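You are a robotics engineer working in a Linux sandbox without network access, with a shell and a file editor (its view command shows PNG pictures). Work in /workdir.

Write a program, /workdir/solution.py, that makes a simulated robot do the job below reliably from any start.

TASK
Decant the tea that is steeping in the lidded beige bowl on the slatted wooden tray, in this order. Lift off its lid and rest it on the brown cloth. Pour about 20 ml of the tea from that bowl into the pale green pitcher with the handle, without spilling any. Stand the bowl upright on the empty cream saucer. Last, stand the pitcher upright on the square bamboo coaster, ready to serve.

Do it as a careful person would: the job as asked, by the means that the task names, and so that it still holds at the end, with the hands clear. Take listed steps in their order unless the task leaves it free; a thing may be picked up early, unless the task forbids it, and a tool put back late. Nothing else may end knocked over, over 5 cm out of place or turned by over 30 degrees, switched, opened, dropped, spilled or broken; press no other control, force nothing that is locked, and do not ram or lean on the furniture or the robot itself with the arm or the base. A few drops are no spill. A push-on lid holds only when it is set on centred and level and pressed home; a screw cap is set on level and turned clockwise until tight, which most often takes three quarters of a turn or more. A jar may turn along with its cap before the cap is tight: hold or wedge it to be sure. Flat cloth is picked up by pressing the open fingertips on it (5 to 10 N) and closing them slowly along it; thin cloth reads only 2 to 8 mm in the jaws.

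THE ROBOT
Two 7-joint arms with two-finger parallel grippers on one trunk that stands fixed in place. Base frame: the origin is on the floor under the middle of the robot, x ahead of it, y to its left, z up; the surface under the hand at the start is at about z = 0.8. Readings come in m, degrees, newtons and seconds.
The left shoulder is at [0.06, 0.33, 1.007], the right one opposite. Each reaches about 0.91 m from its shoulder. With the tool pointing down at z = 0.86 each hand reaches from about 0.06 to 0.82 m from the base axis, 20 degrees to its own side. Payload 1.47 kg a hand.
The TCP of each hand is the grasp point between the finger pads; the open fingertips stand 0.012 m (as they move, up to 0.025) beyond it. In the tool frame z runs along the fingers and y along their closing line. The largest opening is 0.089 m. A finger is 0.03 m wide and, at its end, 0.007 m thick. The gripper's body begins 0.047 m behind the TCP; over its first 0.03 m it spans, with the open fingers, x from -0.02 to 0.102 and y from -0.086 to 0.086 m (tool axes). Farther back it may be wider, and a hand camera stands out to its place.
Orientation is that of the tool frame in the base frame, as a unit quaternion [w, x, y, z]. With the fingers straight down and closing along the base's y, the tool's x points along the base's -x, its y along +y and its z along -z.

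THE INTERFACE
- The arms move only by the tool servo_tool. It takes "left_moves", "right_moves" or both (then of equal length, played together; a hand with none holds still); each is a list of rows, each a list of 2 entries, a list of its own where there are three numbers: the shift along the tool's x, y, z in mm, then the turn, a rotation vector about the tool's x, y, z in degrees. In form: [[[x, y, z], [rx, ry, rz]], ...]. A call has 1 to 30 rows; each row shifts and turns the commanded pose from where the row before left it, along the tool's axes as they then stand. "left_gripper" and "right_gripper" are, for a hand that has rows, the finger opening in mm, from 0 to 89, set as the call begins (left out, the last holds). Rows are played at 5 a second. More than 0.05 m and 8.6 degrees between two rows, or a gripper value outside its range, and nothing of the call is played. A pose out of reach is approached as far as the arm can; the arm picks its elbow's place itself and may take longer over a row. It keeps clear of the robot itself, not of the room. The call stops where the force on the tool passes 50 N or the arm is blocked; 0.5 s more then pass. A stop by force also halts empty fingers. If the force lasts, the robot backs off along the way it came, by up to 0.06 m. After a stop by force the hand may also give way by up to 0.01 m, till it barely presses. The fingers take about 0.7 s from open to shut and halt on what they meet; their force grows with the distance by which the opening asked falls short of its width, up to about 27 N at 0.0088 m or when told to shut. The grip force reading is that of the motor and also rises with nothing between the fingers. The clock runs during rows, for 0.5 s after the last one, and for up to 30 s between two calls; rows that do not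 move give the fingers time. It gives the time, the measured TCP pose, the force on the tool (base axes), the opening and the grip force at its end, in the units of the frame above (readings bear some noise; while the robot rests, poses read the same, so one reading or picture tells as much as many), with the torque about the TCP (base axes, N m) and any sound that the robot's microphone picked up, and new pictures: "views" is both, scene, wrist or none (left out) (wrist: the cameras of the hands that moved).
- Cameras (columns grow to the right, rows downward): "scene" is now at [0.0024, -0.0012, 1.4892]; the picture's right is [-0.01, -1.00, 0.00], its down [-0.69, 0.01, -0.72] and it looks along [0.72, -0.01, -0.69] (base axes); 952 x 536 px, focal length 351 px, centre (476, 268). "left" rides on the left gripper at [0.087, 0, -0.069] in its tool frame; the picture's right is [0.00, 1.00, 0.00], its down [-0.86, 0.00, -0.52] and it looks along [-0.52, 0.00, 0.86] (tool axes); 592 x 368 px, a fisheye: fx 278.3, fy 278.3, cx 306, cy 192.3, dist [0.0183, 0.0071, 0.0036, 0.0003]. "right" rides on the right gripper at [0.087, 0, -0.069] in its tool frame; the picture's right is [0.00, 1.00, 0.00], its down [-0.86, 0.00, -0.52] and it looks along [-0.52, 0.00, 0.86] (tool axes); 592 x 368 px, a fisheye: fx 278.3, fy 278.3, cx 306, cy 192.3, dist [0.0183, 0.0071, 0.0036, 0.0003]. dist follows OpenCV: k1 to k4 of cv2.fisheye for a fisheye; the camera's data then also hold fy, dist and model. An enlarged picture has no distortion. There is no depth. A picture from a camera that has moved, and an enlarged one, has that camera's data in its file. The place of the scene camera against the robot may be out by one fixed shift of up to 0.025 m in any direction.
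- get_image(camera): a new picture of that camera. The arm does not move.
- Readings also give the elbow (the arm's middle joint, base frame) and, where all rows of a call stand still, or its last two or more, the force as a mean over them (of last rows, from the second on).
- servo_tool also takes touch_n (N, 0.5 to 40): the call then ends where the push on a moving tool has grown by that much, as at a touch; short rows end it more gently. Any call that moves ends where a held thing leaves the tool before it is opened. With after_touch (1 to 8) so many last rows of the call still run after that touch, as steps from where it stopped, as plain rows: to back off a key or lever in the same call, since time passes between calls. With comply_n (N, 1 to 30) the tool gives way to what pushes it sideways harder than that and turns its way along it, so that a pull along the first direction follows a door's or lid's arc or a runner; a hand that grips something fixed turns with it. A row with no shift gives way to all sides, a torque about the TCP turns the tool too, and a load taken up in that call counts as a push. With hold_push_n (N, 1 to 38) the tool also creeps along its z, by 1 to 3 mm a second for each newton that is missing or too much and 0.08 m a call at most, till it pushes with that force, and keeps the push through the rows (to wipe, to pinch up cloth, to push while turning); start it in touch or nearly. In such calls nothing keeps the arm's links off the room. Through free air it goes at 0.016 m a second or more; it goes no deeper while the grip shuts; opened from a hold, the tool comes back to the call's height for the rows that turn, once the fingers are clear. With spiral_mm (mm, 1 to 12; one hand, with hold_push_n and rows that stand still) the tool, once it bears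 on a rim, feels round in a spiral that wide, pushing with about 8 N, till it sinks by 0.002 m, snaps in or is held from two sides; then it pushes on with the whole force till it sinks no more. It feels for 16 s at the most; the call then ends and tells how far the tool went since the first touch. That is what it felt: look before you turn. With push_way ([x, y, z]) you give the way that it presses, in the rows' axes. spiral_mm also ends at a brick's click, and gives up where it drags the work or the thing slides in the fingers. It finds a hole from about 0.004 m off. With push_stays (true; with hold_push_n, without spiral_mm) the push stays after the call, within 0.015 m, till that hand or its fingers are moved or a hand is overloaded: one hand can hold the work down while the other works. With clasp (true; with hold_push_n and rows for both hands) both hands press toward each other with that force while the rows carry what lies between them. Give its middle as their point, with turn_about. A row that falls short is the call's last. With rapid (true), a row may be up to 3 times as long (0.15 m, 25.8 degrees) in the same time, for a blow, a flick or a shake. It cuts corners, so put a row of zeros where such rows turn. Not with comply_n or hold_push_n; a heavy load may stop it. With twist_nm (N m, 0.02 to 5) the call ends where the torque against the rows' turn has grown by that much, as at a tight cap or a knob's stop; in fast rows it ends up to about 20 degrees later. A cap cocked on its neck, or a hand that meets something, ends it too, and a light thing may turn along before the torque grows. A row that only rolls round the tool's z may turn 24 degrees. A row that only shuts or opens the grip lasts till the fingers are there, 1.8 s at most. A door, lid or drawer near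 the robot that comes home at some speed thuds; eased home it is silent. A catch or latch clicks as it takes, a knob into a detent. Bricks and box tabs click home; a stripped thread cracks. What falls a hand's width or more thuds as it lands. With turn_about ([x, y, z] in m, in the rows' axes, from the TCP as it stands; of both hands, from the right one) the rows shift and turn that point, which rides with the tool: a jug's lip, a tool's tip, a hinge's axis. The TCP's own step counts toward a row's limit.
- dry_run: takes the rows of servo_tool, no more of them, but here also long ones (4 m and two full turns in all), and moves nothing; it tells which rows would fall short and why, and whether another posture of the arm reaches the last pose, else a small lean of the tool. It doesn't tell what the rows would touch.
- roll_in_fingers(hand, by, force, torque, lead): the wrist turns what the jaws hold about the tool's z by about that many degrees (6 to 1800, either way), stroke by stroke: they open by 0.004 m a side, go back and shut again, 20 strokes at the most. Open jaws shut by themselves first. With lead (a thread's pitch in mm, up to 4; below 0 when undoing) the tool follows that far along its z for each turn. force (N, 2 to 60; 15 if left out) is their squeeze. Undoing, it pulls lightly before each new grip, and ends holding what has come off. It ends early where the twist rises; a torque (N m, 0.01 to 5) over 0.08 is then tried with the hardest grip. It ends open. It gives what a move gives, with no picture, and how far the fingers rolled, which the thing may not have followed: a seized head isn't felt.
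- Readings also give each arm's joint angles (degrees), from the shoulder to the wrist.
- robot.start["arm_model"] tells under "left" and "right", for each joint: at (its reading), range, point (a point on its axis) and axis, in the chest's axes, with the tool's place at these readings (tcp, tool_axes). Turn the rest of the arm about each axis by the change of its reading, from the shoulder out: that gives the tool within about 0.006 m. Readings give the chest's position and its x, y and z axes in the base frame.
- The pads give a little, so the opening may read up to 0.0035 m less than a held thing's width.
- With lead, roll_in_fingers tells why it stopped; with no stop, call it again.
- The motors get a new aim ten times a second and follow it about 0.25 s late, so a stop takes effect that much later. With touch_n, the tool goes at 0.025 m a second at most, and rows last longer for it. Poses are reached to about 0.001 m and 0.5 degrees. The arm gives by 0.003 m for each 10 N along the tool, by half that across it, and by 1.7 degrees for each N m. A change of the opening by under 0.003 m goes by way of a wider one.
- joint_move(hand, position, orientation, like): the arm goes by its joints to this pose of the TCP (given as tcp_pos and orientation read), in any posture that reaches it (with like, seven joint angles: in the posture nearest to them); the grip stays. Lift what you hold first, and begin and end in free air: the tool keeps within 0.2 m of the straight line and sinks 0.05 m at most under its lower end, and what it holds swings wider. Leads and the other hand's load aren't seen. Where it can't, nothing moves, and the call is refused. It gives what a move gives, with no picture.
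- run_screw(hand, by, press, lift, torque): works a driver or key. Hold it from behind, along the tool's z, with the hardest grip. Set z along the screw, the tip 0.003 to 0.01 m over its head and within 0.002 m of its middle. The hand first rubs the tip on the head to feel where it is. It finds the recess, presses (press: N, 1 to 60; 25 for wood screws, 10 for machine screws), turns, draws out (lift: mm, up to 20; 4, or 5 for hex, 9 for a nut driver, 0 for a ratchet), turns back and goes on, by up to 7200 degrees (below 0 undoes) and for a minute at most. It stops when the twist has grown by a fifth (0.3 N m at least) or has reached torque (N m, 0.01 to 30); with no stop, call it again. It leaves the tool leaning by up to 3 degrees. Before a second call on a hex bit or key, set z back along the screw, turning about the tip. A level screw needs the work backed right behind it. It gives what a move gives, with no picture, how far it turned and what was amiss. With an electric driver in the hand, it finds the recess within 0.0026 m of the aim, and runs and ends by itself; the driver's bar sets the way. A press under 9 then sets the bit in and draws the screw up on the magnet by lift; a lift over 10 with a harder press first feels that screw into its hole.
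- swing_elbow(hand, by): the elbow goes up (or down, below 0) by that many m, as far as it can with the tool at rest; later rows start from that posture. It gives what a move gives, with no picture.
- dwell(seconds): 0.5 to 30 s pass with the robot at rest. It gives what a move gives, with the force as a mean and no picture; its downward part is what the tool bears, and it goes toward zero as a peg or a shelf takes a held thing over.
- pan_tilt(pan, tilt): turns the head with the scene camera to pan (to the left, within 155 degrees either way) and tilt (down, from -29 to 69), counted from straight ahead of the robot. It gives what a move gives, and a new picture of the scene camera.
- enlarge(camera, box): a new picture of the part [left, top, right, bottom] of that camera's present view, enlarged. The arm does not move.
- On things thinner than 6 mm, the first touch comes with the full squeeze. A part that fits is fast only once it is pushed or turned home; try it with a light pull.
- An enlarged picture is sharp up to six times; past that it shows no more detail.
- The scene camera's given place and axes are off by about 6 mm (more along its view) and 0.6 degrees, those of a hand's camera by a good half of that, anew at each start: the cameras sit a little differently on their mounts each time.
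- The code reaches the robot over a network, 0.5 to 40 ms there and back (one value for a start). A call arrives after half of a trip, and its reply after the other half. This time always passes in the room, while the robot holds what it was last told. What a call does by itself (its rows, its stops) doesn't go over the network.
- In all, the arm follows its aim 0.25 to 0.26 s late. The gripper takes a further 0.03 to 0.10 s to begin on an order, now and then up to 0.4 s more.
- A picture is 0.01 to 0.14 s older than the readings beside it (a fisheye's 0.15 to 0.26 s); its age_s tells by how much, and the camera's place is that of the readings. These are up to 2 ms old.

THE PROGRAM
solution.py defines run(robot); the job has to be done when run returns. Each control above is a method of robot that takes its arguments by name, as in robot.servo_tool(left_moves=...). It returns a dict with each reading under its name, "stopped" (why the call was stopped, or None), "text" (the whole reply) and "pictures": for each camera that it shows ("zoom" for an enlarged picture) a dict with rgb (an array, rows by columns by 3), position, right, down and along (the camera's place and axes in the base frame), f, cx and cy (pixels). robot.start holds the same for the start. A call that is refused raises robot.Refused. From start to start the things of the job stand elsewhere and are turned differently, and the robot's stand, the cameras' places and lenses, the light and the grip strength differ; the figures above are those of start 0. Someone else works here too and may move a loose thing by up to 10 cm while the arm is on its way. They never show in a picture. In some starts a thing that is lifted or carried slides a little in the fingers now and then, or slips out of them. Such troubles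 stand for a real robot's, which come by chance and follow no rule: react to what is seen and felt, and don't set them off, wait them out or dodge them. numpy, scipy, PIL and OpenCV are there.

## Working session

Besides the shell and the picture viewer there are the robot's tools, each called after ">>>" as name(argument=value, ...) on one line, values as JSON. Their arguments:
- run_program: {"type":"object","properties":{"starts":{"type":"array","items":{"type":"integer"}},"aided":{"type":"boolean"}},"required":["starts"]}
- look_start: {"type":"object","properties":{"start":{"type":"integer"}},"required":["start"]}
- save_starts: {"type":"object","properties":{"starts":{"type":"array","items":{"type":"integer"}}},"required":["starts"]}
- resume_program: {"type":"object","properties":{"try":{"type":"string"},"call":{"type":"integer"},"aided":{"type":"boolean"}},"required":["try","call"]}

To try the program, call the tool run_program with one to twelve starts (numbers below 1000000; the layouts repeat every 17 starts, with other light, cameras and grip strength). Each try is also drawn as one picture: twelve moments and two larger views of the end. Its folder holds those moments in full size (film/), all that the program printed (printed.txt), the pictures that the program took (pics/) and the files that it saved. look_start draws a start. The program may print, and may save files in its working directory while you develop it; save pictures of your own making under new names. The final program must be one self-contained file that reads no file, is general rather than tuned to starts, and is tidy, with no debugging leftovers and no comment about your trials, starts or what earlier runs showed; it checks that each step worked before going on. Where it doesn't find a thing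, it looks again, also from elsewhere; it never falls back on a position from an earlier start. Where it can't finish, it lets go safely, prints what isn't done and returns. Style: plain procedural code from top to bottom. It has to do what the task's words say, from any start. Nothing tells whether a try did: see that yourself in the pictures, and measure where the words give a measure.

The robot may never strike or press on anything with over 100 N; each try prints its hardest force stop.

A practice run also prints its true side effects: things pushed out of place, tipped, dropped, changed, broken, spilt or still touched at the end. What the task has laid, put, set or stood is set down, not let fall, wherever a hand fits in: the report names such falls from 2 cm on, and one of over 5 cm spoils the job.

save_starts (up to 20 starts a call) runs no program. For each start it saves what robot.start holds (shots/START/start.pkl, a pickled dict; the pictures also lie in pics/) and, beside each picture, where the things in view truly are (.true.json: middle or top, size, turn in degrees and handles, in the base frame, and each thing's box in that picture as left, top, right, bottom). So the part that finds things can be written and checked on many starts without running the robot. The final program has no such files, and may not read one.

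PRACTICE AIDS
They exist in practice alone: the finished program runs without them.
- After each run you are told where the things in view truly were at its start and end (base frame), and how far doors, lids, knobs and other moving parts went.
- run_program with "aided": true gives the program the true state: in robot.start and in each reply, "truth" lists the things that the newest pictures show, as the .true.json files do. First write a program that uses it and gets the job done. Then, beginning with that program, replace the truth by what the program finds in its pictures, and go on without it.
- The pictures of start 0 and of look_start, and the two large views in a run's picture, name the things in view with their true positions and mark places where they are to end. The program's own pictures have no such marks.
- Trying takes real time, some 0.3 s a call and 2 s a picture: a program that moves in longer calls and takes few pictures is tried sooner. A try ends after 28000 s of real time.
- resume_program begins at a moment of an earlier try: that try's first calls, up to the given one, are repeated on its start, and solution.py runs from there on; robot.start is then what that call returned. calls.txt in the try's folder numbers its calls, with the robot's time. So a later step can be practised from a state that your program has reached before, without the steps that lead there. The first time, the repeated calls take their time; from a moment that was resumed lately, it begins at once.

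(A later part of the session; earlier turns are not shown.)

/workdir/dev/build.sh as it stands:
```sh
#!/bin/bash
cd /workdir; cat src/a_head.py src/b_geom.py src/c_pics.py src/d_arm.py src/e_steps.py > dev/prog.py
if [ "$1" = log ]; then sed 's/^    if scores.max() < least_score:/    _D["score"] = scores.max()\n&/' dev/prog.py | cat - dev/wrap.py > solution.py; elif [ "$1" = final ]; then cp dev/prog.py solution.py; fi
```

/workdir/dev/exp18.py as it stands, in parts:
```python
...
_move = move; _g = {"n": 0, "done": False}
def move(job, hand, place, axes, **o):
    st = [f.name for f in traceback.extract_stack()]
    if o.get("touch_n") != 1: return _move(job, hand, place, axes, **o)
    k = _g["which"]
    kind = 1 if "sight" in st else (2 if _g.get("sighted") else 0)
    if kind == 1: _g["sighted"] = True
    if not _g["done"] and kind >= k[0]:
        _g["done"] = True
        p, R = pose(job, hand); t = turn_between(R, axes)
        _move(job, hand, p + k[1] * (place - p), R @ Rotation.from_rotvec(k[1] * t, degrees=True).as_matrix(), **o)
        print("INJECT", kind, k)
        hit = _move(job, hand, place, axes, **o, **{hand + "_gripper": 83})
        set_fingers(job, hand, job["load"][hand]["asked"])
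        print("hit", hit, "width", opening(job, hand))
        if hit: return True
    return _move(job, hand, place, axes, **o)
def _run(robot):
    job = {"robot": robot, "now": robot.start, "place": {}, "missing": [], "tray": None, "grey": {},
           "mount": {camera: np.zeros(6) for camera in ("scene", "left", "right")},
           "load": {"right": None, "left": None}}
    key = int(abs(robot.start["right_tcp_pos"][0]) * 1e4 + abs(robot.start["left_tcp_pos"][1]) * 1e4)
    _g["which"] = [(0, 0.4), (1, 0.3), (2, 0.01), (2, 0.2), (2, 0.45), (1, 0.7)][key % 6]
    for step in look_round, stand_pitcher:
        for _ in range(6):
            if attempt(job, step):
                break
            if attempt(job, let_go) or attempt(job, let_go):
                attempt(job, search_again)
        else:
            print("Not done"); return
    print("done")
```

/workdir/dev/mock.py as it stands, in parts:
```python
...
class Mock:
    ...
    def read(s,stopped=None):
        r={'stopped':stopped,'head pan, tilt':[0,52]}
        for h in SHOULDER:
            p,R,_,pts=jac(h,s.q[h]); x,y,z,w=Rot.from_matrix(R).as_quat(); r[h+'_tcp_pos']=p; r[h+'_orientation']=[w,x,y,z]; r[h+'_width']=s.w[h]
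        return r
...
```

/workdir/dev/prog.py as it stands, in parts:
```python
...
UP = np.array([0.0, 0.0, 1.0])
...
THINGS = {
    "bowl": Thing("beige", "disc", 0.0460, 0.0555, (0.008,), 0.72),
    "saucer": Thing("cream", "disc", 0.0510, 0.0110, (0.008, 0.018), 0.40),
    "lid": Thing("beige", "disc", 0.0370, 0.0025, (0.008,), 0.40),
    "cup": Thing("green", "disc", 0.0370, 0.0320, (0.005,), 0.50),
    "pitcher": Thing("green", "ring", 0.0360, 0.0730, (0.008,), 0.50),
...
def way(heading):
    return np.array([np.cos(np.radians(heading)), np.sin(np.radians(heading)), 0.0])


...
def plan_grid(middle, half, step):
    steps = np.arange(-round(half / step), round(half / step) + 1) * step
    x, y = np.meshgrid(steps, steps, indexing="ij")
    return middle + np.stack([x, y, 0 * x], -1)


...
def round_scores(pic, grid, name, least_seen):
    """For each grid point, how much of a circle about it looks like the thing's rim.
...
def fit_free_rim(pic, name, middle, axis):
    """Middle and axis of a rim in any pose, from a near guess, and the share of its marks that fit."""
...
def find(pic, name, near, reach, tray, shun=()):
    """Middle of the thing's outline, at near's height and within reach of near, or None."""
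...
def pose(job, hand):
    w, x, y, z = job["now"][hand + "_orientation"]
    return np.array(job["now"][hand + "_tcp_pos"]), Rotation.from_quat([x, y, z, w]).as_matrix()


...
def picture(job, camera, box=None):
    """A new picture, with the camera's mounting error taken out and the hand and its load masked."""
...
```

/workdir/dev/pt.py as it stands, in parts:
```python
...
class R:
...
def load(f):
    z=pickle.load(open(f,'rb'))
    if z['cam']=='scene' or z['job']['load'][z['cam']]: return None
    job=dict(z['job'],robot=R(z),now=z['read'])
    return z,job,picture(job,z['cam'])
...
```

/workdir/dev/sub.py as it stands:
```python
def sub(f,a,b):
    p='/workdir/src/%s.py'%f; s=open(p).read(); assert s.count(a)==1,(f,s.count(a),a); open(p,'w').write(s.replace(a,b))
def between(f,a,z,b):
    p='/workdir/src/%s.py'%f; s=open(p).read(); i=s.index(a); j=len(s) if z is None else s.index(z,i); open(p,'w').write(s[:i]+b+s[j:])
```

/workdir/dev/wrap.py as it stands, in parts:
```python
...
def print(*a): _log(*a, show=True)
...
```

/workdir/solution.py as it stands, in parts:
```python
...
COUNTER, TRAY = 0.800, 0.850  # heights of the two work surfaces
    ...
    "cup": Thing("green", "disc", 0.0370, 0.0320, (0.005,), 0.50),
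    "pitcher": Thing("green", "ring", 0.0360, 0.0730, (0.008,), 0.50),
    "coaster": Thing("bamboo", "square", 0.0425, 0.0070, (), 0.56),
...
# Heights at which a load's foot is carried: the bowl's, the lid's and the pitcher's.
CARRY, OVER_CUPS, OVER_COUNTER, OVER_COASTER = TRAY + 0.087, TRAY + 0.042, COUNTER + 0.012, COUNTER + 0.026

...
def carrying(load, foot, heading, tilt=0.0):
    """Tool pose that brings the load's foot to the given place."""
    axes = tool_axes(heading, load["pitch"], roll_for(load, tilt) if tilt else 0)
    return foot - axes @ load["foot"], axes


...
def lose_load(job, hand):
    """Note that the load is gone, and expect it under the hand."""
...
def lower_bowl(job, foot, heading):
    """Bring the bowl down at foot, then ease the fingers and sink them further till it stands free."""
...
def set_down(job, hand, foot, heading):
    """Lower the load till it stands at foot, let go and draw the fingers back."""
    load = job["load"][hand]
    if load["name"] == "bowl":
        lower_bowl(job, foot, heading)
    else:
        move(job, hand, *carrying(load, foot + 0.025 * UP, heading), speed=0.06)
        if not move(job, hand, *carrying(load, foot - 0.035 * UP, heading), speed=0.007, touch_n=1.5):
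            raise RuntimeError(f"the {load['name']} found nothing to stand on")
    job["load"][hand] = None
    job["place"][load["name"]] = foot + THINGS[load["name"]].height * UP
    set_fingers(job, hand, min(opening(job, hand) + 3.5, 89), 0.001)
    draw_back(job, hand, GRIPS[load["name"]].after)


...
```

>>> run_program(starts=[0,1,2,3,4,5,6,8], aided=true)

```text
start 0: the program ran to its end; ended at 87 s after 45 calls; force stops 0; side effects: none; picture: runs/074_start0/film.png
truly, at the start (base frame, m): gaiwan lid middle [0.674, -0.177, 0.909], turned -90.0 degrees; tea cloth middle [0.563, 0.282, 0.803]; gaiwan bowl middle [0.674, -0.177, 0.878], turned -90.0 degrees; tea pitcher middle [0.37, -0.004, 0.837], turned 112.0 degrees; gaiwan saucer middle [0.756, -0.153, 0.857], turned -90.0 degrees; bamboo coaster middle [0.407, -0.232, 0.804], turned 33.0 degrees; tea cup middle [0.61, -0.005, 0.866], turned -90.0 degrees; third tassel lock tip middle [0.536, -0.176, 0.842], turned to 0.1 degrees (shut -80.0, open 80.0); second tassel lock tip middle [0.537, -0.169, 0.843], turned to 0.1 degrees (shut -80.0, open 80.0); fourth tassel lock tip middle [0.538, -0.184, 0.842], turned to 0.0 degrees (shut -80.0, open 80.0); fifth tassel lock tip middle [0.538, -0.191, 0.84], turned to 0.0 degrees (shut -80.0, open 80.0); first tassel lock tip middle [0.535, -0.161, 0.841], turned to 1.1 degrees (shut -80.0, open 80.0); fourth tassel lock middle [0.568, -0.187, 0.858], turned to -0.1 degrees (shut -80.0, open 80.0); third tassel lock middle [0.568, -0.182, 0.858], turned to -0.1 degrees (shut -80.0, open 80.0); fifth tassel lock middle [0.568, -0.191, 0.857], turned to -0.1 degrees (shut -80.0, open 80.0); second tassel lock middle [0.569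, -0.178, 0.858], turned to -0.1 degrees (shut -80.0, open 80.0)
truly, at the end (base frame, m): gaiwan lid middle [0.674, -0.177, 0.909], turned -90.0 degrees; tea cloth middle [0.563, 0.282, 0.803]; gaiwan bowl middle [0.674, -0.177, 0.878], turned -90.0 degrees; tea pitcher middle [0.404, -0.22, 0.841], turned 109.0 degrees; gaiwan saucer middle [0.756, -0.153, 0.857], turned -90.0 degrees; bamboo coaster middle [0.407, -0.232, 0.804], turned 33.0 degrees; fifth tassel lock middle [0.568, -0.191, 0.857], turned to -0.1 degrees (shut -80.0, open 80.0); fourth tassel lock middle [0.568, -0.187, 0.858], turned to -0.1 degrees (shut -80.0, open 80.0); third tassel lock middle [0.568, -0.182, 0.858], turned to -0.1 degrees (shut -80.0, open 80.0); tea scale tare button middle [0.502, 0.515, 0.819], slid to -0.0 (shut 0.0, open 0.002); second tassel lock middle [0.569, -0.178, 0.858], turned to -0.1 degrees (shut -80.0, open 80.0); tassel middle [0.595, -0.189, 0.858], turned to 0.0 degrees (shut -70.0, open 70.0); first tassel lock middle [0.569, -0.173, 0.857], turned to -0.1 degrees (shut -80.0, open 80.0); fifth tassel lock tip middle [0.538, -0.191, 0.84], turned to 0.0 degrees (shut -80.0, open 80.0); fourth tassel lock tip middle [0.538, -0.184, 0.842], turned to 0.0 degrees (shut -80.0, open 80.0); tea spoon middle [0.56, 0.43, 0.807], turned -4.0 degrees
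truly, parts that move: third tassel lock tip turns from -80 (shut) to 80 (open) degrees: 0.1 at the start, 0.1 to 0.1 on the way, 0.1 at the end; second tassel lock tip turns from -80 (shut) to 80 (open) degrees: 0.1 at the start, 0.1 to 0.1 on the way, 0.1 at the end; fourth tassel lock tip turns from -80 (shut) to 80 (open) degrees: 0 at the start, 0 to 0 on the way, 0 at the end; fifth tassel lock tip turns from -80 (shut) to 80 (open) degrees: 0 at the start, 0 to 0 on the way, 0 at the end; first tassel lock tip turns from -80 (shut) to 80 (open) degrees: 1.1 at the start, 1.1 to 1.1 on the way, 1.1 at the end; fourth tassel lock turns from -80 (shut) to 80 (open) degrees: -0.1 at the start, -0.1 to -0.1 on the way, -0.1 at the end; third tassel lock turns from -80 (shut) to 80 (open) degrees: -0.1 at the start, -0.1 to -0.1 on the way, -0.1 at the end; fifth tassel lock turns from -80 (shut) to 80 (open) degrees: -0.1 at the start, -0.1 to -0.1 on the way, -0.1 at the end
63 INJECT 2 (2, 0.45)
64 SLID pitcher [15.0, -1.0, -1.0] [18.0, -2.0, 19.0] 7
65 hit True width 77.2
87 done

start 1: the program ran to its end; ended at 90 s after 47 calls; force stops 0; side effects: none; picture: runs/074_start1/film.png
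truly, at the start (base frame, m): gaiwan lid middle [0.674, -0.177, 0.909], turned -90.0 degrees; tea cloth middle [0.563, 0.282, 0.803]; gaiwan bowl middle [0.674, -0.177, 0.878], turned -90.0 degrees; tea pitcher middle [0.406, 0.113, 0.837], turned 78.0 degrees; gaiwan saucer middle [0.768, -0.155, 0.857], turned -11.0 degrees; bamboo coaster middle [0.235, -0.218, 0.804], turned 5.0 degrees; tea cup middle [0.61, -0.005, 0.866], turned -90.0 degrees; third tassel lock tip middle [0.536, -0.176, 0.842], turned to 0.1 degrees (shut -80.0, open 80.0); second tassel lock tip middle [0.537, -0.169, 0.843], turned to 0.1 degrees (shut -80.0, open 80.0); first tassel lock tip middle [0.535, -0.161, 0.841], turned to 1.1 degrees (shut -80.0, open 80.0); fourth tassel lock tip middle [0.538, -0.184, 0.842], turned to 0.0 degrees (shut -80.0, open 80.0); third tassel lock middle [0.568, -0.182, 0.858], turned to -0.1 degrees (shut -80.0, open 80.0); second tassel lock middle [0.569, -0.178, 0.858], turned to -0.1 degrees (shut -80.0, open 80.0); fifth tassel lock tip middle [0.538, -0.191, 0.84], turned to 0.0 degrees (shut -80.0, open 80.0); fifth tassel lock middle [0.568, -0.191, 0.857], turned to -0.1 degrees (shut -80.0, open 80.0); first tassel lock middle [0.569, -0.173, 0.857], turned to -0.1 degrees (shut -80.0, open 80.0)
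truly, at the end (base frame, m): gaiwan lid middle [0.674, -0.177, 0.909], turned -90.0 degrees; tea cloth middle [0.563, 0.282, 0.803]; gaiwan bowl middle [0.674, -0.177, 0.878], turned -90.0 degrees; tea pitcher middle [0.229, -0.207, 0.841], turned 119.0 degrees; gaiwan saucer middle [0.768, -0.155, 0.857], turned -11.0 degrees; bamboo coaster middle [0.235, -0.218, 0.804], turned 5.0 degrees; fifth tassel lock middle [0.568, -0.191, 0.857], turned to -0.1 degrees (shut -80.0, open 80.0); fourth tassel lock middle [0.568, -0.187, 0.858], turned to -0.1 degrees (shut -80.0, open 80.0); third tassel lock middle [0.568, -0.182, 0.858], turned to -0.1 degrees (shut -80.0, open 80.0); tea scale tare button middle [0.502, 0.515, 0.819], slid to -0.0 (shut 0.0, open 0.002); second tassel lock middle [0.569, -0.178, 0.858], turned to -0.1 degrees (shut -80.0, open 80.0); tassel middle [0.595, -0.189, 0.858], turned to 0.0 degrees (shut -70.0, open 70.0); first tassel lock middle [0.569, -0.173, 0.857], turned to -0.1 degrees (shut -80.0, open 80.0); fifth tassel lock tip middle [0.538, -0.191, 0.84], turned to 0.0 degrees (shut -80.0, open 80.0); fourth tassel lock tip middle [0.538, -0.184, 0.842], turned to 0.0 degrees (shut -80.0, open 80.0); tea spoon middle [0.56, 0.43, 0.807], turned -4.0 degrees
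truly, parts that move: third tassel lock tip turns from -80 (shut) to 80 (open) degrees: 0.1 at the start, 0.1 to 0.1 on the way, 0.1 at the end; second tassel lock tip turns from -80 (shut) to 80 (open) degrees: 0.1 at the start, 0.1 to 0.1 on the way, 0.1 at the end; first tassel lock tip turns from -80 (shut) to 80 (open) degrees: 1.1 at the start, 1.1 to 1.1 on the way, 1.1 at the end; fourth tassel lock tip turns from -80 (shut) to 80 (open) degrees: 0 at the start, 0 to 0 on the way, 0 at the end; third tassel lock turns from -80 (shut) to 80 (open) degrees: -0.1 at the start, -0.1 to -0.1 on the way, -0.1 at the end; second tassel lock turns from -80 (shut) to 80 (open) degrees: -0.1 at the start, -0.1 to -0.1 on the way, -0.1 at the end; fifth tassel lock tip turns from -80 (shut) to 80 (open) degrees: 0 at the start, 0 to 0 on the way, 0 at the end; fifth tassel lock turns from -80 (shut) to 80 (open) degrees: -0.1 at the start, -0.1 to -0.1 on the way, -0.1 at the end
62 INJECT 1 (1, 0.7)
62 SLID pitcher [13.0, 0.0, 1.0] [13.0, -3.0, 17.0] 3
64 hit True width 78.60000000000001
90 done

start 2: the program ran to its end; ended at 161 s after 138 calls; force stops 0; side effects: pitcher tipped; picture: runs/074_start2/film.png
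truly, at the start (base frame, m): gaiwan lid middle [0.674, -0.177, 0.909], turned -90.0 degrees; tea cloth middle [0.563, 0.282, 0.803]; gaiwan bowl middle [0.674, -0.177, 0.878], turned -90.0 degrees; tea pitcher middle [0.258, 0.004, 0.837], turned 138.0 degrees; gaiwan saucer middle [0.756, -0.153, 0.857], turned -90.0 degrees; bamboo coaster middle [0.442, -0.126, 0.804], turned 131.0 degrees; third tassel lock tip middle [0.536, -0.176, 0.842], turned to 0.1 degrees (shut -80.0, open 80.0); second tassel lock tip middle [0.537, -0.169, 0.843], turned to 0.1 degrees (shut -80.0, open 80.0); first tassel lock tip middle [0.535, -0.161, 0.841], turned to 1.1 degrees (shut -80.0, open 80.0); fourth tassel lock tip middle [0.538, -0.184, 0.842], turned to 0.0 degrees (shut -80.0, open 80.0); fifth tassel lock tip middle [0.538, -0.191, 0.84], turned to 0.0 degrees (shut -80.0, open 80.0); third tassel lock middle [0.568, -0.182, 0.858], turned to -0.1 degrees (shut -80.0, open 80.0); fourth tassel lock middle [0.568, -0.187, 0.858], turned to -0.1 degrees (shut -80.0, open 80.0); second tassel lock middle [0.569, -0.178, 0.858], turned to -0.1 degrees (shut -80.0, open 80.0); fifth tassel lock middle [0.568, -0.191, 0.857], turned to -0.1 degrees (shut -80.0, open 80.0); first tassel lock middle [0.569, -0.173, 0.857], turned to -0.1 degrees (shut -80.0, open 80.0)
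truly, at the end (base frame, m): gaiwan lid middle [0.674, -0.177, 0.909], turned -90.0 degrees; tea cloth middle [0.563, 0.282, 0.803]; gaiwan bowl middle [0.674, -0.177, 0.878], turned -90.0 degrees; tea pitcher middle [0.367, -0.046, 0.833], turned 95.0 degrees; gaiwan saucer middle [0.756, -0.153, 0.857], turned -90.0 degrees; bamboo coaster middle [0.442, -0.126, 0.804], turned 131.0 degrees; fifth tassel lock middle [0.568, -0.191, 0.857], turned to -0.1 degrees (shut -80.0, open 80.0); fourth tassel lock middle [0.568, -0.187, 0.858], turned to -0.1 degrees (shut -80.0, open 80.0); third tassel lock middle [0.568, -0.182, 0.858], turned to -0.1 degrees (shut -80.0, open 80.0); tea scale tare button middle [0.502, 0.515, 0.819], slid to -0.0 (shut 0.0, open 0.002); second tassel lock middle [0.569, -0.178, 0.858], turned to -0.1 degrees (shut -80.0, open 80.0); tassel middle [0.595, -0.189, 0.858], turned to 0.0 degrees (shut -70.0, open 70.0); first tassel lock middle [0.569, -0.173, 0.857], turned to -0.1 degrees (shut -80.0, open 80.0); fifth tassel lock tip middle [0.538, -0.191, 0.84], turned to 0.0 degrees (shut -80.0, open 80.0); fourth tassel lock tip middle [0.538, -0.184, 0.842], turned to 0.0 degrees (shut -80.0, open 80.0); tea spoon middle [0.56, 0.43, 0.807], turned -4.0 degrees
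truly, parts that move: third tassel lock tip turns from -80 (shut) to 80 (open) degrees: 0.1 at the start, 0.1 to 0.1 on the way, 0.1 at the end; second tassel lock tip turns from -80 (shut) to 80 (open) degrees: 0.1 at the start, 0.1 to 0.1 on the way, 0.1 at the end; first tassel lock tip turns from -80 (shut) to 80 (open) degrees: 1.1 at the start, 1.1 to 1.1 on the way, 1.1 at the end; fourth tassel lock tip turns from -80 (shut) to 80 (open) degrees: 0 at the start, 0 to 0 on the way, 0 at the end; fifth tassel lock tip turns from -80 (shut) to 80 (open) degrees: 0 at the start, 0 to 0 on the way, 0 at the end; third tassel lock turns from -80 (shut) to 80 (open) degrees: -0.1 at the start, -0.1 to -0.1 on the way, -0.1 at the end; fourth tassel lock turns from -80 (shut) to 80 (open) degrees: -0.1 at the start, -0.1 to -0.1 on the way, -0.1 at the end; second tassel lock turns from -80 (shut) to 80 (open) degrees: -0.1 at the start, -0.1 to -0.1 on the way, -0.1 at the end
36 MOVED pitcher [0.258, 0.004, 0.837] [0.299, -0.087, 0.837] 0
36 stand_pitcher: the pitcher has been moved
74 INJECT 1 (1, 0.7)
74 SLID pitcher [-15.0, -6.0, 0.0] [-48.0, 4.0, 27.0] 51
76 SLID pitcher [-48.0, 4.0, 27.0] [-50.0, -1.0, 27.0] 51
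76 stand_pitcher: the pitcher is not in the fingers
93 stand_pitcher: can't see the pitcher
103 search_again: can't see the pitcher
112 stand_pitcher: can't see the pitcher
122 search_again: can't see the pitcher
131 stand_pitcher: can't see the pitcher
141 search_again: can't see the pitcher
151 stand_pitcher: can't see the pitcher
161 Not done

start 3: the program ran to its end; ended at 91 s after 47 calls; force stops 0; side effects: none; picture: runs/074_start3/film.png
truly, at the start (base frame, m): gaiwan lid middle [0.674, -0.177, 0.909], turned -90.0 degrees; tea cloth middle [0.563, 0.282, 0.803]; gaiwan bowl middle [0.674, -0.177, 0.878], turned -90.0 degrees; tea pitcher middle [0.404, 0.03, 0.837], turned -91.0 degrees; gaiwan saucer middle [0.756, -0.153, 0.857], turned -90.0 degrees; bamboo coaster middle [0.469, -0.311, 0.804], turned -2.0 degrees; tea cup middle [0.61, -0.005, 0.866], turned -90.0 degrees; third tassel lock tip middle [0.536, -0.176, 0.842], turned to 0.1 degrees (shut -80.0, open 80.0); second tassel lock tip middle [0.537, -0.169, 0.843], turned to 0.1 degrees (shut -80.0, open 80.0); fourth tassel lock tip middle [0.538, -0.184, 0.842], turned to 0.0 degrees (shut -80.0, open 80.0); fifth tassel lock tip middle [0.538, -0.191, 0.84], turned to 0.0 degrees (shut -80.0, open 80.0); first tassel lock tip middle [0.535, -0.161, 0.841], turned to 1.1 degrees (shut -80.0, open 80.0); third tassel lock middle [0.568, -0.182, 0.858], turned to -0.1 degrees (shut -80.0, open 80.0); fifth tassel lock middle [0.568, -0.191, 0.857], turned to -0.1 degrees (shut -80.0, open 80.0); second tassel lock middle [0.569, -0.178, 0.858], turned to -0.1 degrees (shut -80.0, open 80.0); first tassel lock middle [0.569, -0.173, 0.857], turned to -0.1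 degrees (shut -80.0, open 80.0)
truly, at the end (base frame, m): gaiwan lid middle [0.674, -0.177, 0.909], turned -90.0 degrees; tea cloth middle [0.563, 0.282, 0.803]; gaiwan bowl middle [0.674, -0.177, 0.878], turned -90.0 degrees; tea pitcher middle [0.47, -0.323, 0.841], turned -90.0 degrees; gaiwan saucer middle [0.756, -0.153, 0.857], turned -90.0 degrees; bamboo coaster middle [0.469, -0.311, 0.804], turned -2.0 degrees; fifth tassel lock middle [0.568, -0.191, 0.857], turned to -0.1 degrees (shut -80.0, open 80.0); fourth tassel lock middle [0.568, -0.187, 0.858], turned to -0.1 degrees (shut -80.0, open 80.0); third tassel lock middle [0.568, -0.182, 0.858], turned to -0.1 degrees (shut -80.0, open 80.0); tea scale tare button middle [0.502, 0.515, 0.819], slid to -0.0 (shut 0.0, open 0.002); second tassel lock middle [0.569, -0.178, 0.858], turned to -0.1 degrees (shut -80.0, open 80.0); tassel middle [0.595, -0.189, 0.858], turned to 0.0 degrees (shut -70.0, open 70.0); first tassel lock middle [0.569, -0.173, 0.857], turned to -0.1 degrees (shut -80.0, open 80.0); fifth tassel lock tip middle [0.538, -0.191, 0.84], turned to 0.0 degrees (shut -80.0, open 80.0); fourth tassel lock tip middle [0.538, -0.184, 0.842], turned to 0.0 degrees (shut -80.0, open 80.0); tea spoon middle [0.56, 0.43, 0.807], turned -4.0 degrees
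truly, parts that move: third tassel lock tip turns from -80 (shut) to 80 (open) degrees: 0.1 at the start, 0.1 to 0.1 on the way, 0.1 at the end; second tassel lock tip turns from -80 (shut) to 80 (open) degrees: 0.1 at the start, 0.1 to 0.1 on the way, 0.1 at the end; fourth tassel lock tip turns from -80 (shut) to 80 (open) degrees: 0 at the start, 0 to 0 on the way, 0 at the end; fifth tassel lock tip turns from -80 (shut) to 80 (open) degrees: 0 at the start, 0 to 0 on the way, 0 at the end; first tassel lock tip turns from -80 (shut) to 80 (open) degrees: 1.1 at the start, 1.1 to 1.1 on the way, 1.1 at the end; third tassel lock turns from -80 (shut) to 80 (open) degrees: -0.1 at the start, -0.1 to -0.1 on the way, -0.1 at the end; fifth tassel lock turns from -80 (shut) to 80 (open) degrees: -0.1 at the start, -0.1 to -0.1 on the way, -0.1 at the end; second tassel lock turns from -80 (shut) to 80 (open) degrees: -0.1 at the start, -0.1 to -0.1 on the way, -0.1 at the end
61 INJECT 1 (1, 0.3)
62 SLID pitcher [-14.0, 1.0, -1.0] [-4.0, 0.0, 16.0] 10
63 hit True width 77.0
92 done

start 4: the program ran to its end; ended at 96 s after 51 calls; force stops 0; side effects: none; picture: runs/074_start4/film.png
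truly, at the start (base frame, m): gaiwan lid middle [0.674, -0.227, 0.909], turned -90.0 degrees; tea cloth middle [0.563, 0.232, 0.803]; gaiwan bowl middle [0.674, -0.227, 0.878], turned -90.0 degrees; tea pitcher middle [0.291, 0.133, 0.837], turned -107.0 degrees; gaiwan saucer middle [0.756, -0.203, 0.857], turned -90.0 degrees; bamboo coaster middle [0.426, -0.178, 0.804], turned 30.0 degrees; tea cup middle [0.61, -0.055, 0.866], turned -90.0 degrees
truly, at the end (base frame, m): gaiwan lid middle [0.674, -0.227, 0.909], turned -90.0 degrees; tea cloth middle [0.563, 0.232, 0.803]; gaiwan bowl middle [0.674, -0.227, 0.878], turned -90.0 degrees; tea pitcher middle [0.429, -0.189, 0.841], turned -63.0 degrees; gaiwan saucer middle [0.756, -0.203, 0.857], turned -90.0 degrees; bamboo coaster middle [0.426, -0.178, 0.804], turned 30.0 degrees; fifth tassel lock middle [0.568, -0.241, 0.857], turned to -0.1 degrees (shut -80.0, open 80.0); fourth tassel lock middle [0.568, -0.237, 0.858], turned to -0.1 degrees (shut -80.0, open 80.0); third tassel lock middle [0.568, -0.232, 0.858], turned to -0.1 degrees (shut -80.0, open 80.0); second tassel lock middle [0.569, -0.228, 0.858], turned to -0.1 degrees (shut -80.0, open 80.0); tassel middle [0.595, -0.239, 0.858], turned to 0.0 degrees (shut -70.0, open 70.0); first tassel lock middle [0.569, -0.223, 0.857], turned to -0.1 degrees (shut -80.0, open 80.0); fifth tassel lock tip middle [0.538, -0.241, 0.84], turned to 0.0 degrees (shut -80.0, open 80.0); tea scale tare button middle [0.502, 0.465, 0.819], slid to -0.0 (shut 0.0, open 0.002); fourth tassel lock tip middle [0.538, -0.234, 0.842], turned to 0.0 degrees (shut -80.0, open 80.0); third tassel lock tip middle [0.536, -0.226, 0.842], turned to 0.1 degrees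 (shut -80.0, open 80.0)
truly, parts that move: tea scale tare button slides from 0 (shut) to 2 (open) mm: -0 at the start, -0 to -0 on the way, -0 at the end; fifth tassel lock turns from -80 (shut) to 80 (open) degrees: -0.1 at the start, -0.1 to -0.1 on the way, -0.1 at the end; fourth tassel lock turns from -80 (shut) to 80 (open) degrees: -0.1 at the start, -0.1 to -0.1 on the way, -0.1 at the end; third tassel lock turns from -80 (shut) to 80 (open) degrees: -0.1 at the start, -0.1 to -0.1 on the way, -0.1 at the end; second tassel lock turns from -80 (shut) to 80 (open) degrees: -0.1 at the start, -0.1 to -0.1 on the way, -0.1 at the end; tassel turns from -70 (shut) to 70 (open) degrees: 0 at the start, 0 to 0 on the way, 0 at the end; first tassel lock turns from -80 (shut) to 80 (open) degrees: -0.1 at the start, -0.1 to -0.1 on the way, -0.1 at the end; fifth tassel lock tip turns from -80 (shut) to 80 (open) degrees: 0 at the start, 0 to 0 on the way, 0 at the end
71 INJECT 2 (2, 0.45)
72 SLID pitcher [-16.0, 1.0, 1.0] [-10.0, 1.0, 15.0] 7
73 hit True width 77.5
76 SLID pitcher [-9.0, 1.0, 16.0] [-8.0, 2.0, 24.0] 7
96 done

start 5: the program ran to its end; ended at 82 s after 46 calls; force stops 0; side effects: none; picture: runs/074_start5/film.png
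truly, at the start (base frame, m): gaiwan lid middle [0.674, -0.177, 0.909], turned -90.0 degrees; tea cloth middle [0.563, 0.282, 0.803]; gaiwan bowl middle [0.674, -0.177, 0.878], turned -90.0 degrees; tea pitcher middle [0.458, -0.267, 0.837], turned 177.0 degrees; gaiwan saucer middle [0.756, -0.153, 0.857], turned -90.0 degrees; bamboo coaster middle [0.273, -0.329, 0.804], turned -156.0 degrees; tea cup middle [0.61, -0.005, 0.866], turned -90.0 degrees; fifth tassel lock tip middle [0.538, -0.191, 0.84], turned to 0.0 degrees (shut -80.0, open 80.0); fourth tassel lock tip middle [0.538, -0.184, 0.842], turned to 0.0 degrees (shut -80.0, open 80.0); third tassel lock tip middle [0.536, -0.176, 0.842], turned to 0.1 degrees (shut -80.0, open 80.0); fifth tassel lock middle [0.568, -0.191, 0.857], turned to -0.1 degrees (shut -80.0, open 80.0); second tassel lock tip middle [0.537, -0.169, 0.843], turned to 0.1 degrees (shut -80.0, open 80.0); fourth tassel lock middle [0.568, -0.187, 0.858], turned to -0.1 degrees (shut -80.0, open 80.0); third tassel lock middle [0.568, -0.182, 0.858], turned to -0.1 degrees (shut -80.0, open 80.0); first tassel lock tip middle [0.535, -0.161, 0.841], turned to 1.1 degrees (shut -80.0, open 80.0); second tassel lock middle [0.569, -0.178, 0.858], turned to -0.1 degrees (shut -80.0, open 80.0)
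truly, at the end (base frame, m): gaiwan lid middle [0.674, -0.177, 0.909], turned -90.0 degrees; tea cloth middle [0.563, 0.282, 0.803]; gaiwan bowl middle [0.674, -0.177, 0.878], turned -90.0 degrees; tea pitcher middle [0.272, -0.32, 0.841], turned 97.0 degrees; gaiwan saucer middle [0.756, -0.153, 0.857], turned -90.0 degrees; bamboo coaster middle [0.273, -0.329, 0.804], turned -156.0 degrees; fifth tassel lock middle [0.568, -0.191, 0.857], turned to -0.1 degrees (shut -80.0, open 80.0); fourth tassel lock middle [0.568, -0.187, 0.858], turned to -0.1 degrees (shut -80.0, open 80.0); tea scale tare button middle [0.502, 0.515, 0.819], slid to -0.0 (shut 0.0, open 0.002); third tassel lock middle [0.568, -0.182, 0.858], turned to -0.1 degrees (shut -80.0, open 80.0); second tassel lock middle [0.569, -0.178, 0.858], turned to -0.1 degrees (shut -80.0, open 80.0); tassel middle [0.595, -0.189, 0.858], turned to 0.0 degrees (shut -70.0, open 70.0); first tassel lock middle [0.569, -0.173, 0.857], turned to -0.1 degrees (shut -80.0, open 80.0); fifth tassel lock tip middle [0.538, -0.191, 0.84], turned to 0.0 degrees (shut -80.0, open 80.0); fourth tassel lock tip middle [0.538, -0.184, 0.842], turned to 0.0 degrees (shut -80.0, open 80.0); tea spoon middle [0.56, 0.43, 0.807], turned -4.0 degrees
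truly, parts that move: fifth tassel lock tip turns from -80 (shut) to 80 (open) degrees: 0 at the start, 0 to 0 on the way, 0 at the end; fourth tassel lock tip turns from -80 (shut) to 80 (open) degrees: 0 at the start, 0 to 0 on the way, 0 at the end; third tassel lock tip turns from -80 (shut) to 80 (open) degrees: 0.1 at the start, 0.1 to 0.1 on the way, 0.1 at the end; fifth tassel lock turns from -80 (shut) to 80 (open) degrees: -0.1 at the start, -0.1 to -0.1 on the way, -0.1 at the end; second tassel lock tip turns from -80 (shut) to 80 (open) degrees: 0.1 at the start, 0.1 to 0.1 on the way, 0.1 at the end; fourth tassel lock turns from -80 (shut) to 80 (open) degrees: -0.1 at the start, -0.1 to -0.1 on the way, -0.1 at the end; third tassel lock turns from -80 (shut) to 80 (open) degrees: -0.1 at the start, -0.1 to -0.1 on the way, -0.1 at the end; first tassel lock tip turns from -80 (shut) to 80 (open) degrees: 1.1 at the start, 1.1 to 1.1 on the way, 1.1 at the end
58 INJECT 2 (2, 0.45)
59 SLID pitcher [-12.0, 0.0, 0.0] [-3.0, 1.0, 17.0] 6
60 hit True width 77.7
82 done

start 6: the program ran to its end; ended at 82 s after 49 calls; force stops 0; side effects: none; picture: runs/074_start6/film.png
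truly, at the start (base frame, m): gaiwan lid middle [0.675, -0.076, 0.909], turned -90.0 degrees; tea cloth middle [0.563, 0.382, 0.803]; gaiwan bowl middle [0.674, -0.076, 0.878], turned -90.0 degrees; tea pitcher middle [0.267, -0.052, 0.837], turned -176.0 degrees; gaiwan saucer middle [0.78, -0.053, 0.857], turned -6.0 degrees; bamboo coaster middle [0.272, -0.198, 0.804], turned -57.0 degrees; third tassel lock tip middle [0.536, -0.076, 0.842], turned to 0.1 degrees (shut -80.0, open 80.0); fifth tassel lock tip middle [0.538, -0.091, 0.84], turned to 0.0 degrees (shut -80.0, open 80.0); fourth tassel lock tip middle [0.539, -0.083, 0.842], turned to 0.0 degrees (shut -80.0, open 80.0); second tassel lock tip middle [0.537, -0.069, 0.843], turned to 0.1 degrees (shut -80.0, open 80.0); fourth tassel lock middle [0.568, -0.087, 0.858], turned to -0.1 degrees (shut -80.0, open 80.0); fifth tassel lock middle [0.568, -0.091, 0.857], turned to -0.1 degrees (shut -80.0, open 80.0); first tassel lock tip middle [0.535, -0.061, 0.841], turned to 1.1 degrees (shut -80.0, open 80.0); third tassel lock middle [0.568, -0.082, 0.858], turned to -0.1 degrees (shut -80.0, open 80.0); first tassel lock middle [0.569, -0.073, 0.857], turned to -0.1 degrees (shut -80.0, open 80.0); tassel middle [0.595, -0.089, 0.858], turned to 0.0 degrees (shut -70.0, open 70.0)
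truly, at the end (base frame, m): gaiwan lid middle [0.675, -0.076, 0.909], turned -90.0 degrees; tea cloth middle [0.563, 0.382, 0.803]; gaiwan bowl middle [0.674, -0.076, 0.878], turned -90.0 degrees; tea pitcher middle [0.267, -0.191, 0.841], turned 124.0 degrees; gaiwan saucer middle [0.78, -0.053, 0.857], turned -6.0 degrees; bamboo coaster middle [0.272, -0.198, 0.804], turned -58.0 degrees; yellow paper sheet middle [0.585, -0.42, 0.8]; burgundy satin cord middle [0.592, -0.428, 0.802]
truly, parts that move: third tassel lock tip turns from -80 (shut) to 80 (open) degrees: 0.1 at the start, 0.1 to 0.1 on the way, 0.1 at the end; fifth tassel lock tip turns from -80 (shut) to 80 (open) degrees: 0 at the start, 0 to 0 on the way, 0 at the end; fourth tassel lock tip turns from -80 (shut) to 80 (open) degrees: 0 at the start, 0 to 0 on the way, 0 at the end; second tassel lock tip turns from -80 (shut) to 80 (open) degrees: 0.1 at the start, 0.1 to 0.1 on the way, 0.1 at the end; fourth tassel lock turns from -80 (shut) to 80 (open) degrees: -0.1 at the start, -0.1 to -0.1 on the way, -0.1 at the end; fifth tassel lock turns from -80 (shut) to 80 (open) degrees: -0.1 at the start, -0.1 to -0.1 on the way, -0.1 at the end; first tassel lock tip turns from -80 (shut) to 80 (open) degrees: 1.1 at the start, 1.1 to 1.1 on the way, 1.1 at the end; third tassel lock turns from -80 (shut) to 80 (open) degrees: -0.1 at the start, -0.1 to -0.1 on the way, -0.1 at the end
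53 INJECT 1 (1, 0.7)
54 SLID pitcher [-13.0, 0.0, 2.0] [-19.0, -2.0, 24.0] 12
56 hit True width 76.30000000000001
82 done

start 8: the program ran to its end; ended at 88 s after 48 calls; force stops 0; side effects: none; picture: runs/074_start8/film.png
truly, at the start (base frame, m): gaiwan lid middle [0.724, -0.227, 0.909], turned -90.0 degrees; tea cloth middle [0.613, 0.232, 0.803]; gaiwan bowl middle [0.724, -0.227, 0.878], turned -90.0 degrees; tea pitcher middle [0.34, -0.031, 0.837], turned 138.0 degrees; gaiwan saucer middle [0.806, -0.203, 0.857], turned -90.0 degrees; bamboo coaster middle [0.438, -0.292, 0.804], turned 92.0 degrees; third tassel lock tip middle [0.586, -0.226, 0.842], turned to 0.1 degrees (shut -80.0, open 80.0); fifth tassel lock tip middle [0.588, -0.241, 0.84], turned to 0.0 degrees (shut -80.0, open 80.0); fourth tassel lock tip middle [0.588, -0.234, 0.842], turned to 0.0 degrees (shut -80.0, open 80.0); second tassel lock tip middle [0.587, -0.219, 0.843], turned to 0.1 degrees (shut -80.0, open 80.0); first tassel lock tip middle [0.585, -0.211, 0.841], turned to 1.1 degrees (shut -80.0, open 80.0); fourth tassel lock middle [0.618, -0.237, 0.858], turned to -0.1 degrees (shut -80.0, open 80.0); fifth tassel lock middle [0.618, -0.241, 0.857], turned to -0.1 degrees (shut -80.0, open 80.0); third tassel lock middle [0.618, -0.232, 0.858], turned to -0.1 degrees (shut -80.0, open 80.0); first tassel lock middle [0.619, -0.223, 0.857], turned to -0.1 degrees (shut -80.0, open 80.0); tassel middle [0.645, -0.239, 0.858], turned to 0.0 degrees (shut -70.0, open 70.0)
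truly, at the end (base frame, m): gaiwan lid middle [0.724, -0.227, 0.909], turned -90.0 degrees; tea cloth middle [0.613, 0.232, 0.803]; gaiwan bowl middle [0.724, -0.227, 0.878], turned -90.0 degrees; tea pitcher middle [0.441, -0.28, 0.841], turned 74.0 degrees; gaiwan saucer middle [0.806, -0.203, 0.857], turned -90.0 degrees; bamboo coaster middle [0.438, -0.295, 0.804], turned 93.0 degrees; fifth tassel lock middle [0.618, -0.241, 0.857], turned to -0.1 degrees (shut -80.0, open 80.0); fourth tassel lock middle [0.618, -0.237, 0.858], turned to -0.1 degrees (shut -80.0, open 80.0); third tassel lock middle [0.618, -0.232, 0.858], turned to -0.1 degrees (shut -80.0, open 80.0); tea scale tare button middle [0.552, 0.465, 0.819], slid to -0.0 (shut 0.0, open 0.002); second tassel lock middle [0.619, -0.228, 0.858], turned to -0.1 degrees (shut -80.0, open 80.0); fifth tassel lock tip middle [0.588, -0.241, 0.84], turned to 0.0 degrees (shut -80.0, open 80.0); fourth tassel lock tip middle [0.588, -0.234, 0.842], turned to 0.0 degrees (shut -80.0, open 80.0); first tassel lock middle [0.619, -0.223, 0.857], turned to -0.1 degrees (shut -80.0, open 80.0); third tassel lock tip middle [0.586, -0.226, 0.842], turned to 0.1 degrees (shut -80.0, open 80.0); tassel middle [0.645, -0.239, 0.858], turned to 0.0 degrees (shut -70.0, open 70.0)
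truly, parts that move: third tassel lock tip turns from -80 (shut) to 80 (open) degrees: 0.1 at the start, 0.1 to 0.1 on the way, 0.1 at the end; fifth tassel lock tip turns from -80 (shut) to 80 (open) degrees: 0 at the start, 0 to 0 on the way, 0 at the end; fourth tassel lock tip turns from -80 (shut) to 80 (open) degrees: 0 at the start, 0 to 0 on the way, 0 at the end; second tassel lock tip turns from -80 (shut) to 80 (open) degrees: 0.1 at the start, 0.1 to 0.1 on the way, 0.1 at the end; first tassel lock tip turns from -80 (shut) to 80 (open) degrees: 1.1 at the start, 1.1 to 1.1 on the way, 1.1 at the end; fourth tassel lock turns from -80 (shut) to 80 (open) degrees: -0.1 at the start, -0.1 to -0.1 on the way, -0.1 at the end; fifth tassel lock turns from -80 (shut) to 80 (open) degrees: -0.1 at the start, -0.1 to -0.1 on the way, -0.1 at the end; third tassel lock turns from -80 (shut) to 80 (open) degrees: -0.1 at the start, -0.1 to -0.1 on the way, -0.1 at the end
58 INJECT 1 (1, 0.7)
59 SLID pitcher [-15.0, -5.0, 1.0] [-14.0, -3.0, 24.0] 0
60 SLID pitcher [-14.0, -3.0, 24.0] [-14.0, -7.0, 24.0] 0
61 hit True width 75.30000000000001
88 done
```

```bash
cd /workdir; cat > dev/pt3.py <<'EOF'
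exec(open('/workdir/dev/pt.py').read().split('for d in')[0])
import prog
def load2(f):
    z=pickle.load(open(f,'rb'))
    if z['cam']=='scene' or z.get('model')!='fisheye': return None
    job=dict(z['job'],robot=R(z),now=z['read'])
    return z,job,picture(job,z['cam'])
res={}
for d in sorted(sum([glob.glob(a) for a in sys.argv[1:]],[])):
    log=open(d+'/log.txt').read().split('\n')
    want={int(log[i].split()[2]) for i in range(len(log)-3) if ' picture ' in log[i] and 'pour_tea/sight' in log[i]}
    for f in sorted(glob.glob(d+'/*_stand_pitcher.pkl'))+[g for g in sorted(glob.glob(d+'/*_pour_tea.pkl')) if int(g.split('/')[-1].split('_')[0]) in want]:
        o=load2(f)
        if not o: continue
        z,job,pic=o; p,A=pose(job,z['cam']); t=z['truth'].get('tea pitcher')
        kind='pour' if 'pour' in f else 'pick'
        if kind=='pick' and (A[2,2]>-0.99 or p[2]>0.93 or job['load'][z['cam']]): continue
        c=np.array(t['centre'])-0.0135*way(t['yaw'])
        for r in 0.036,0.0365:
            prog.THINGS['pitcher']=prog.THINGS['pitcher']._replace(size=r)
            rim=job['place']['pitcher']
            if kind=='pick':
                m,ax,sh=fit_free_rim(pic,'pitcher',rim,UP); e=[*((m-0.035*ax-c)@A)[:2]*1000,(m[2]-0.873)*1000,sh]
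            else:
                m=find(pic,'pitcher',rim,0.13,job['tray'])
                if m is None: print('none',f,r); continue
                e=[*((m-c)*1000)[:2],0,round_scores(pic,plan_grid(m,0.07,0.002),'pitcher',0.33).max()]
            res.setdefault((kind,r),[]).append(e)
for k,v in res.items(): v=np.array(v); print(k,len(v),'mean',v.mean(0).round(2),'sd',v.std(0).round(2),'min',v.min(0).round(2),'max',v.max(0).round(2))
EOF
python dev/pt3.py 'runs/072*' 'runs/061*' 'runs/05[25]*'
```

```text
('pick', 0.036) 28 mean [ 0.6  -0.03  1.97  0.88] sd [1.08 0.31 0.33 0.02] min [-1.63 -0.65  1.23  0.84] max [2.79 0.52 2.6  0.92]
('pick', 0.0365) 28 mean [-0.6  -0.04  0.49  0.88] sd [1.1  0.31 0.34 0.01] min [-2.86 -0.6  -0.26  0.85] max [1.64 0.56 1.16 0.92]
('pour', 0.036) 81 mean [0.52 1.5  0.   0.9 ] sd [0.7  1.15 0.   0.07] min [-0.8  -0.71  0.    0.7 ] max [2.16 3.83 0.   1.  ]
('pour', 0.0365) 81 mean [-0.03  1.43  0.    0.94] sd [0.71 1.18 0.   0.06] min [-1.35 -0.84  0.    0.75] max [1.55 4.07 0.   1.  ]
```

```bash
cd /workdir; python - <<'EOF'
exec(open('/workdir/dev/sub.py').read())
sub('a_head','"ring", 0.0360','"ring", 0.0364')
sub('a_head','COUNTER + 0.012, COUNTER + 0.026','COUNTER + 0.007, COUNTER + 0.016')
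sub('d_arm','''    if load["name"] == "bowl":
        lower_bowl(job, foot, heading)
    else:
        move(job, hand, *carrying(load, foot + 0.025 * UP, heading), speed=0.06)
        if not move(job, hand, *carrying(load, foot - 0.035 * UP, heading), speed=0.007, touch_n=1.5):
            raise RuntimeError(f"the {load['name']} found nothing to stand on")
''','''    if load["name"] == "lid":
        move(job, hand, *carrying(load, foot + 0.025 * UP, heading), speed=0.06)
    if load["name"] == "bowl":
        lower_bowl(job, foot, heading)
    elif not move(job, hand, *carrying(load, foot - 0.03 * UP, heading), speed=0.007, touch_n=1.5):
        raise RuntimeError(f"the {load['name']} found nothing to stand on")
''')
s=open('/workdir/dev/exp18.py').read()
s=s.replace('''        hit = _move(job, hand, place, axes, **o, **{hand + "_gripper": 83})
''','''        hit = _move(job, hand, place, axes, **o, **{hand + "_gripper": k[2]})
        if k[2] == 89: lose_load(job, hand)
''').replace('[(0, 0.4), (1, 0.3), (2, 0.01), (2, 0.2), (2, 0.45), (1, 0.7)][key % 6]','[(0, 0.4, 89), (1, 0.8, 89), (2, 0.01, 89), (2, 0.2, 89), (2, 0.35, 89), (1, 0.7, 83)][key % 6]')
open('/workdir/dev/exp18.py','w').write(s)
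EOF
dev/build.sh log; cat dev/exp18.py >> solution.py
```

```text
(no output)
```

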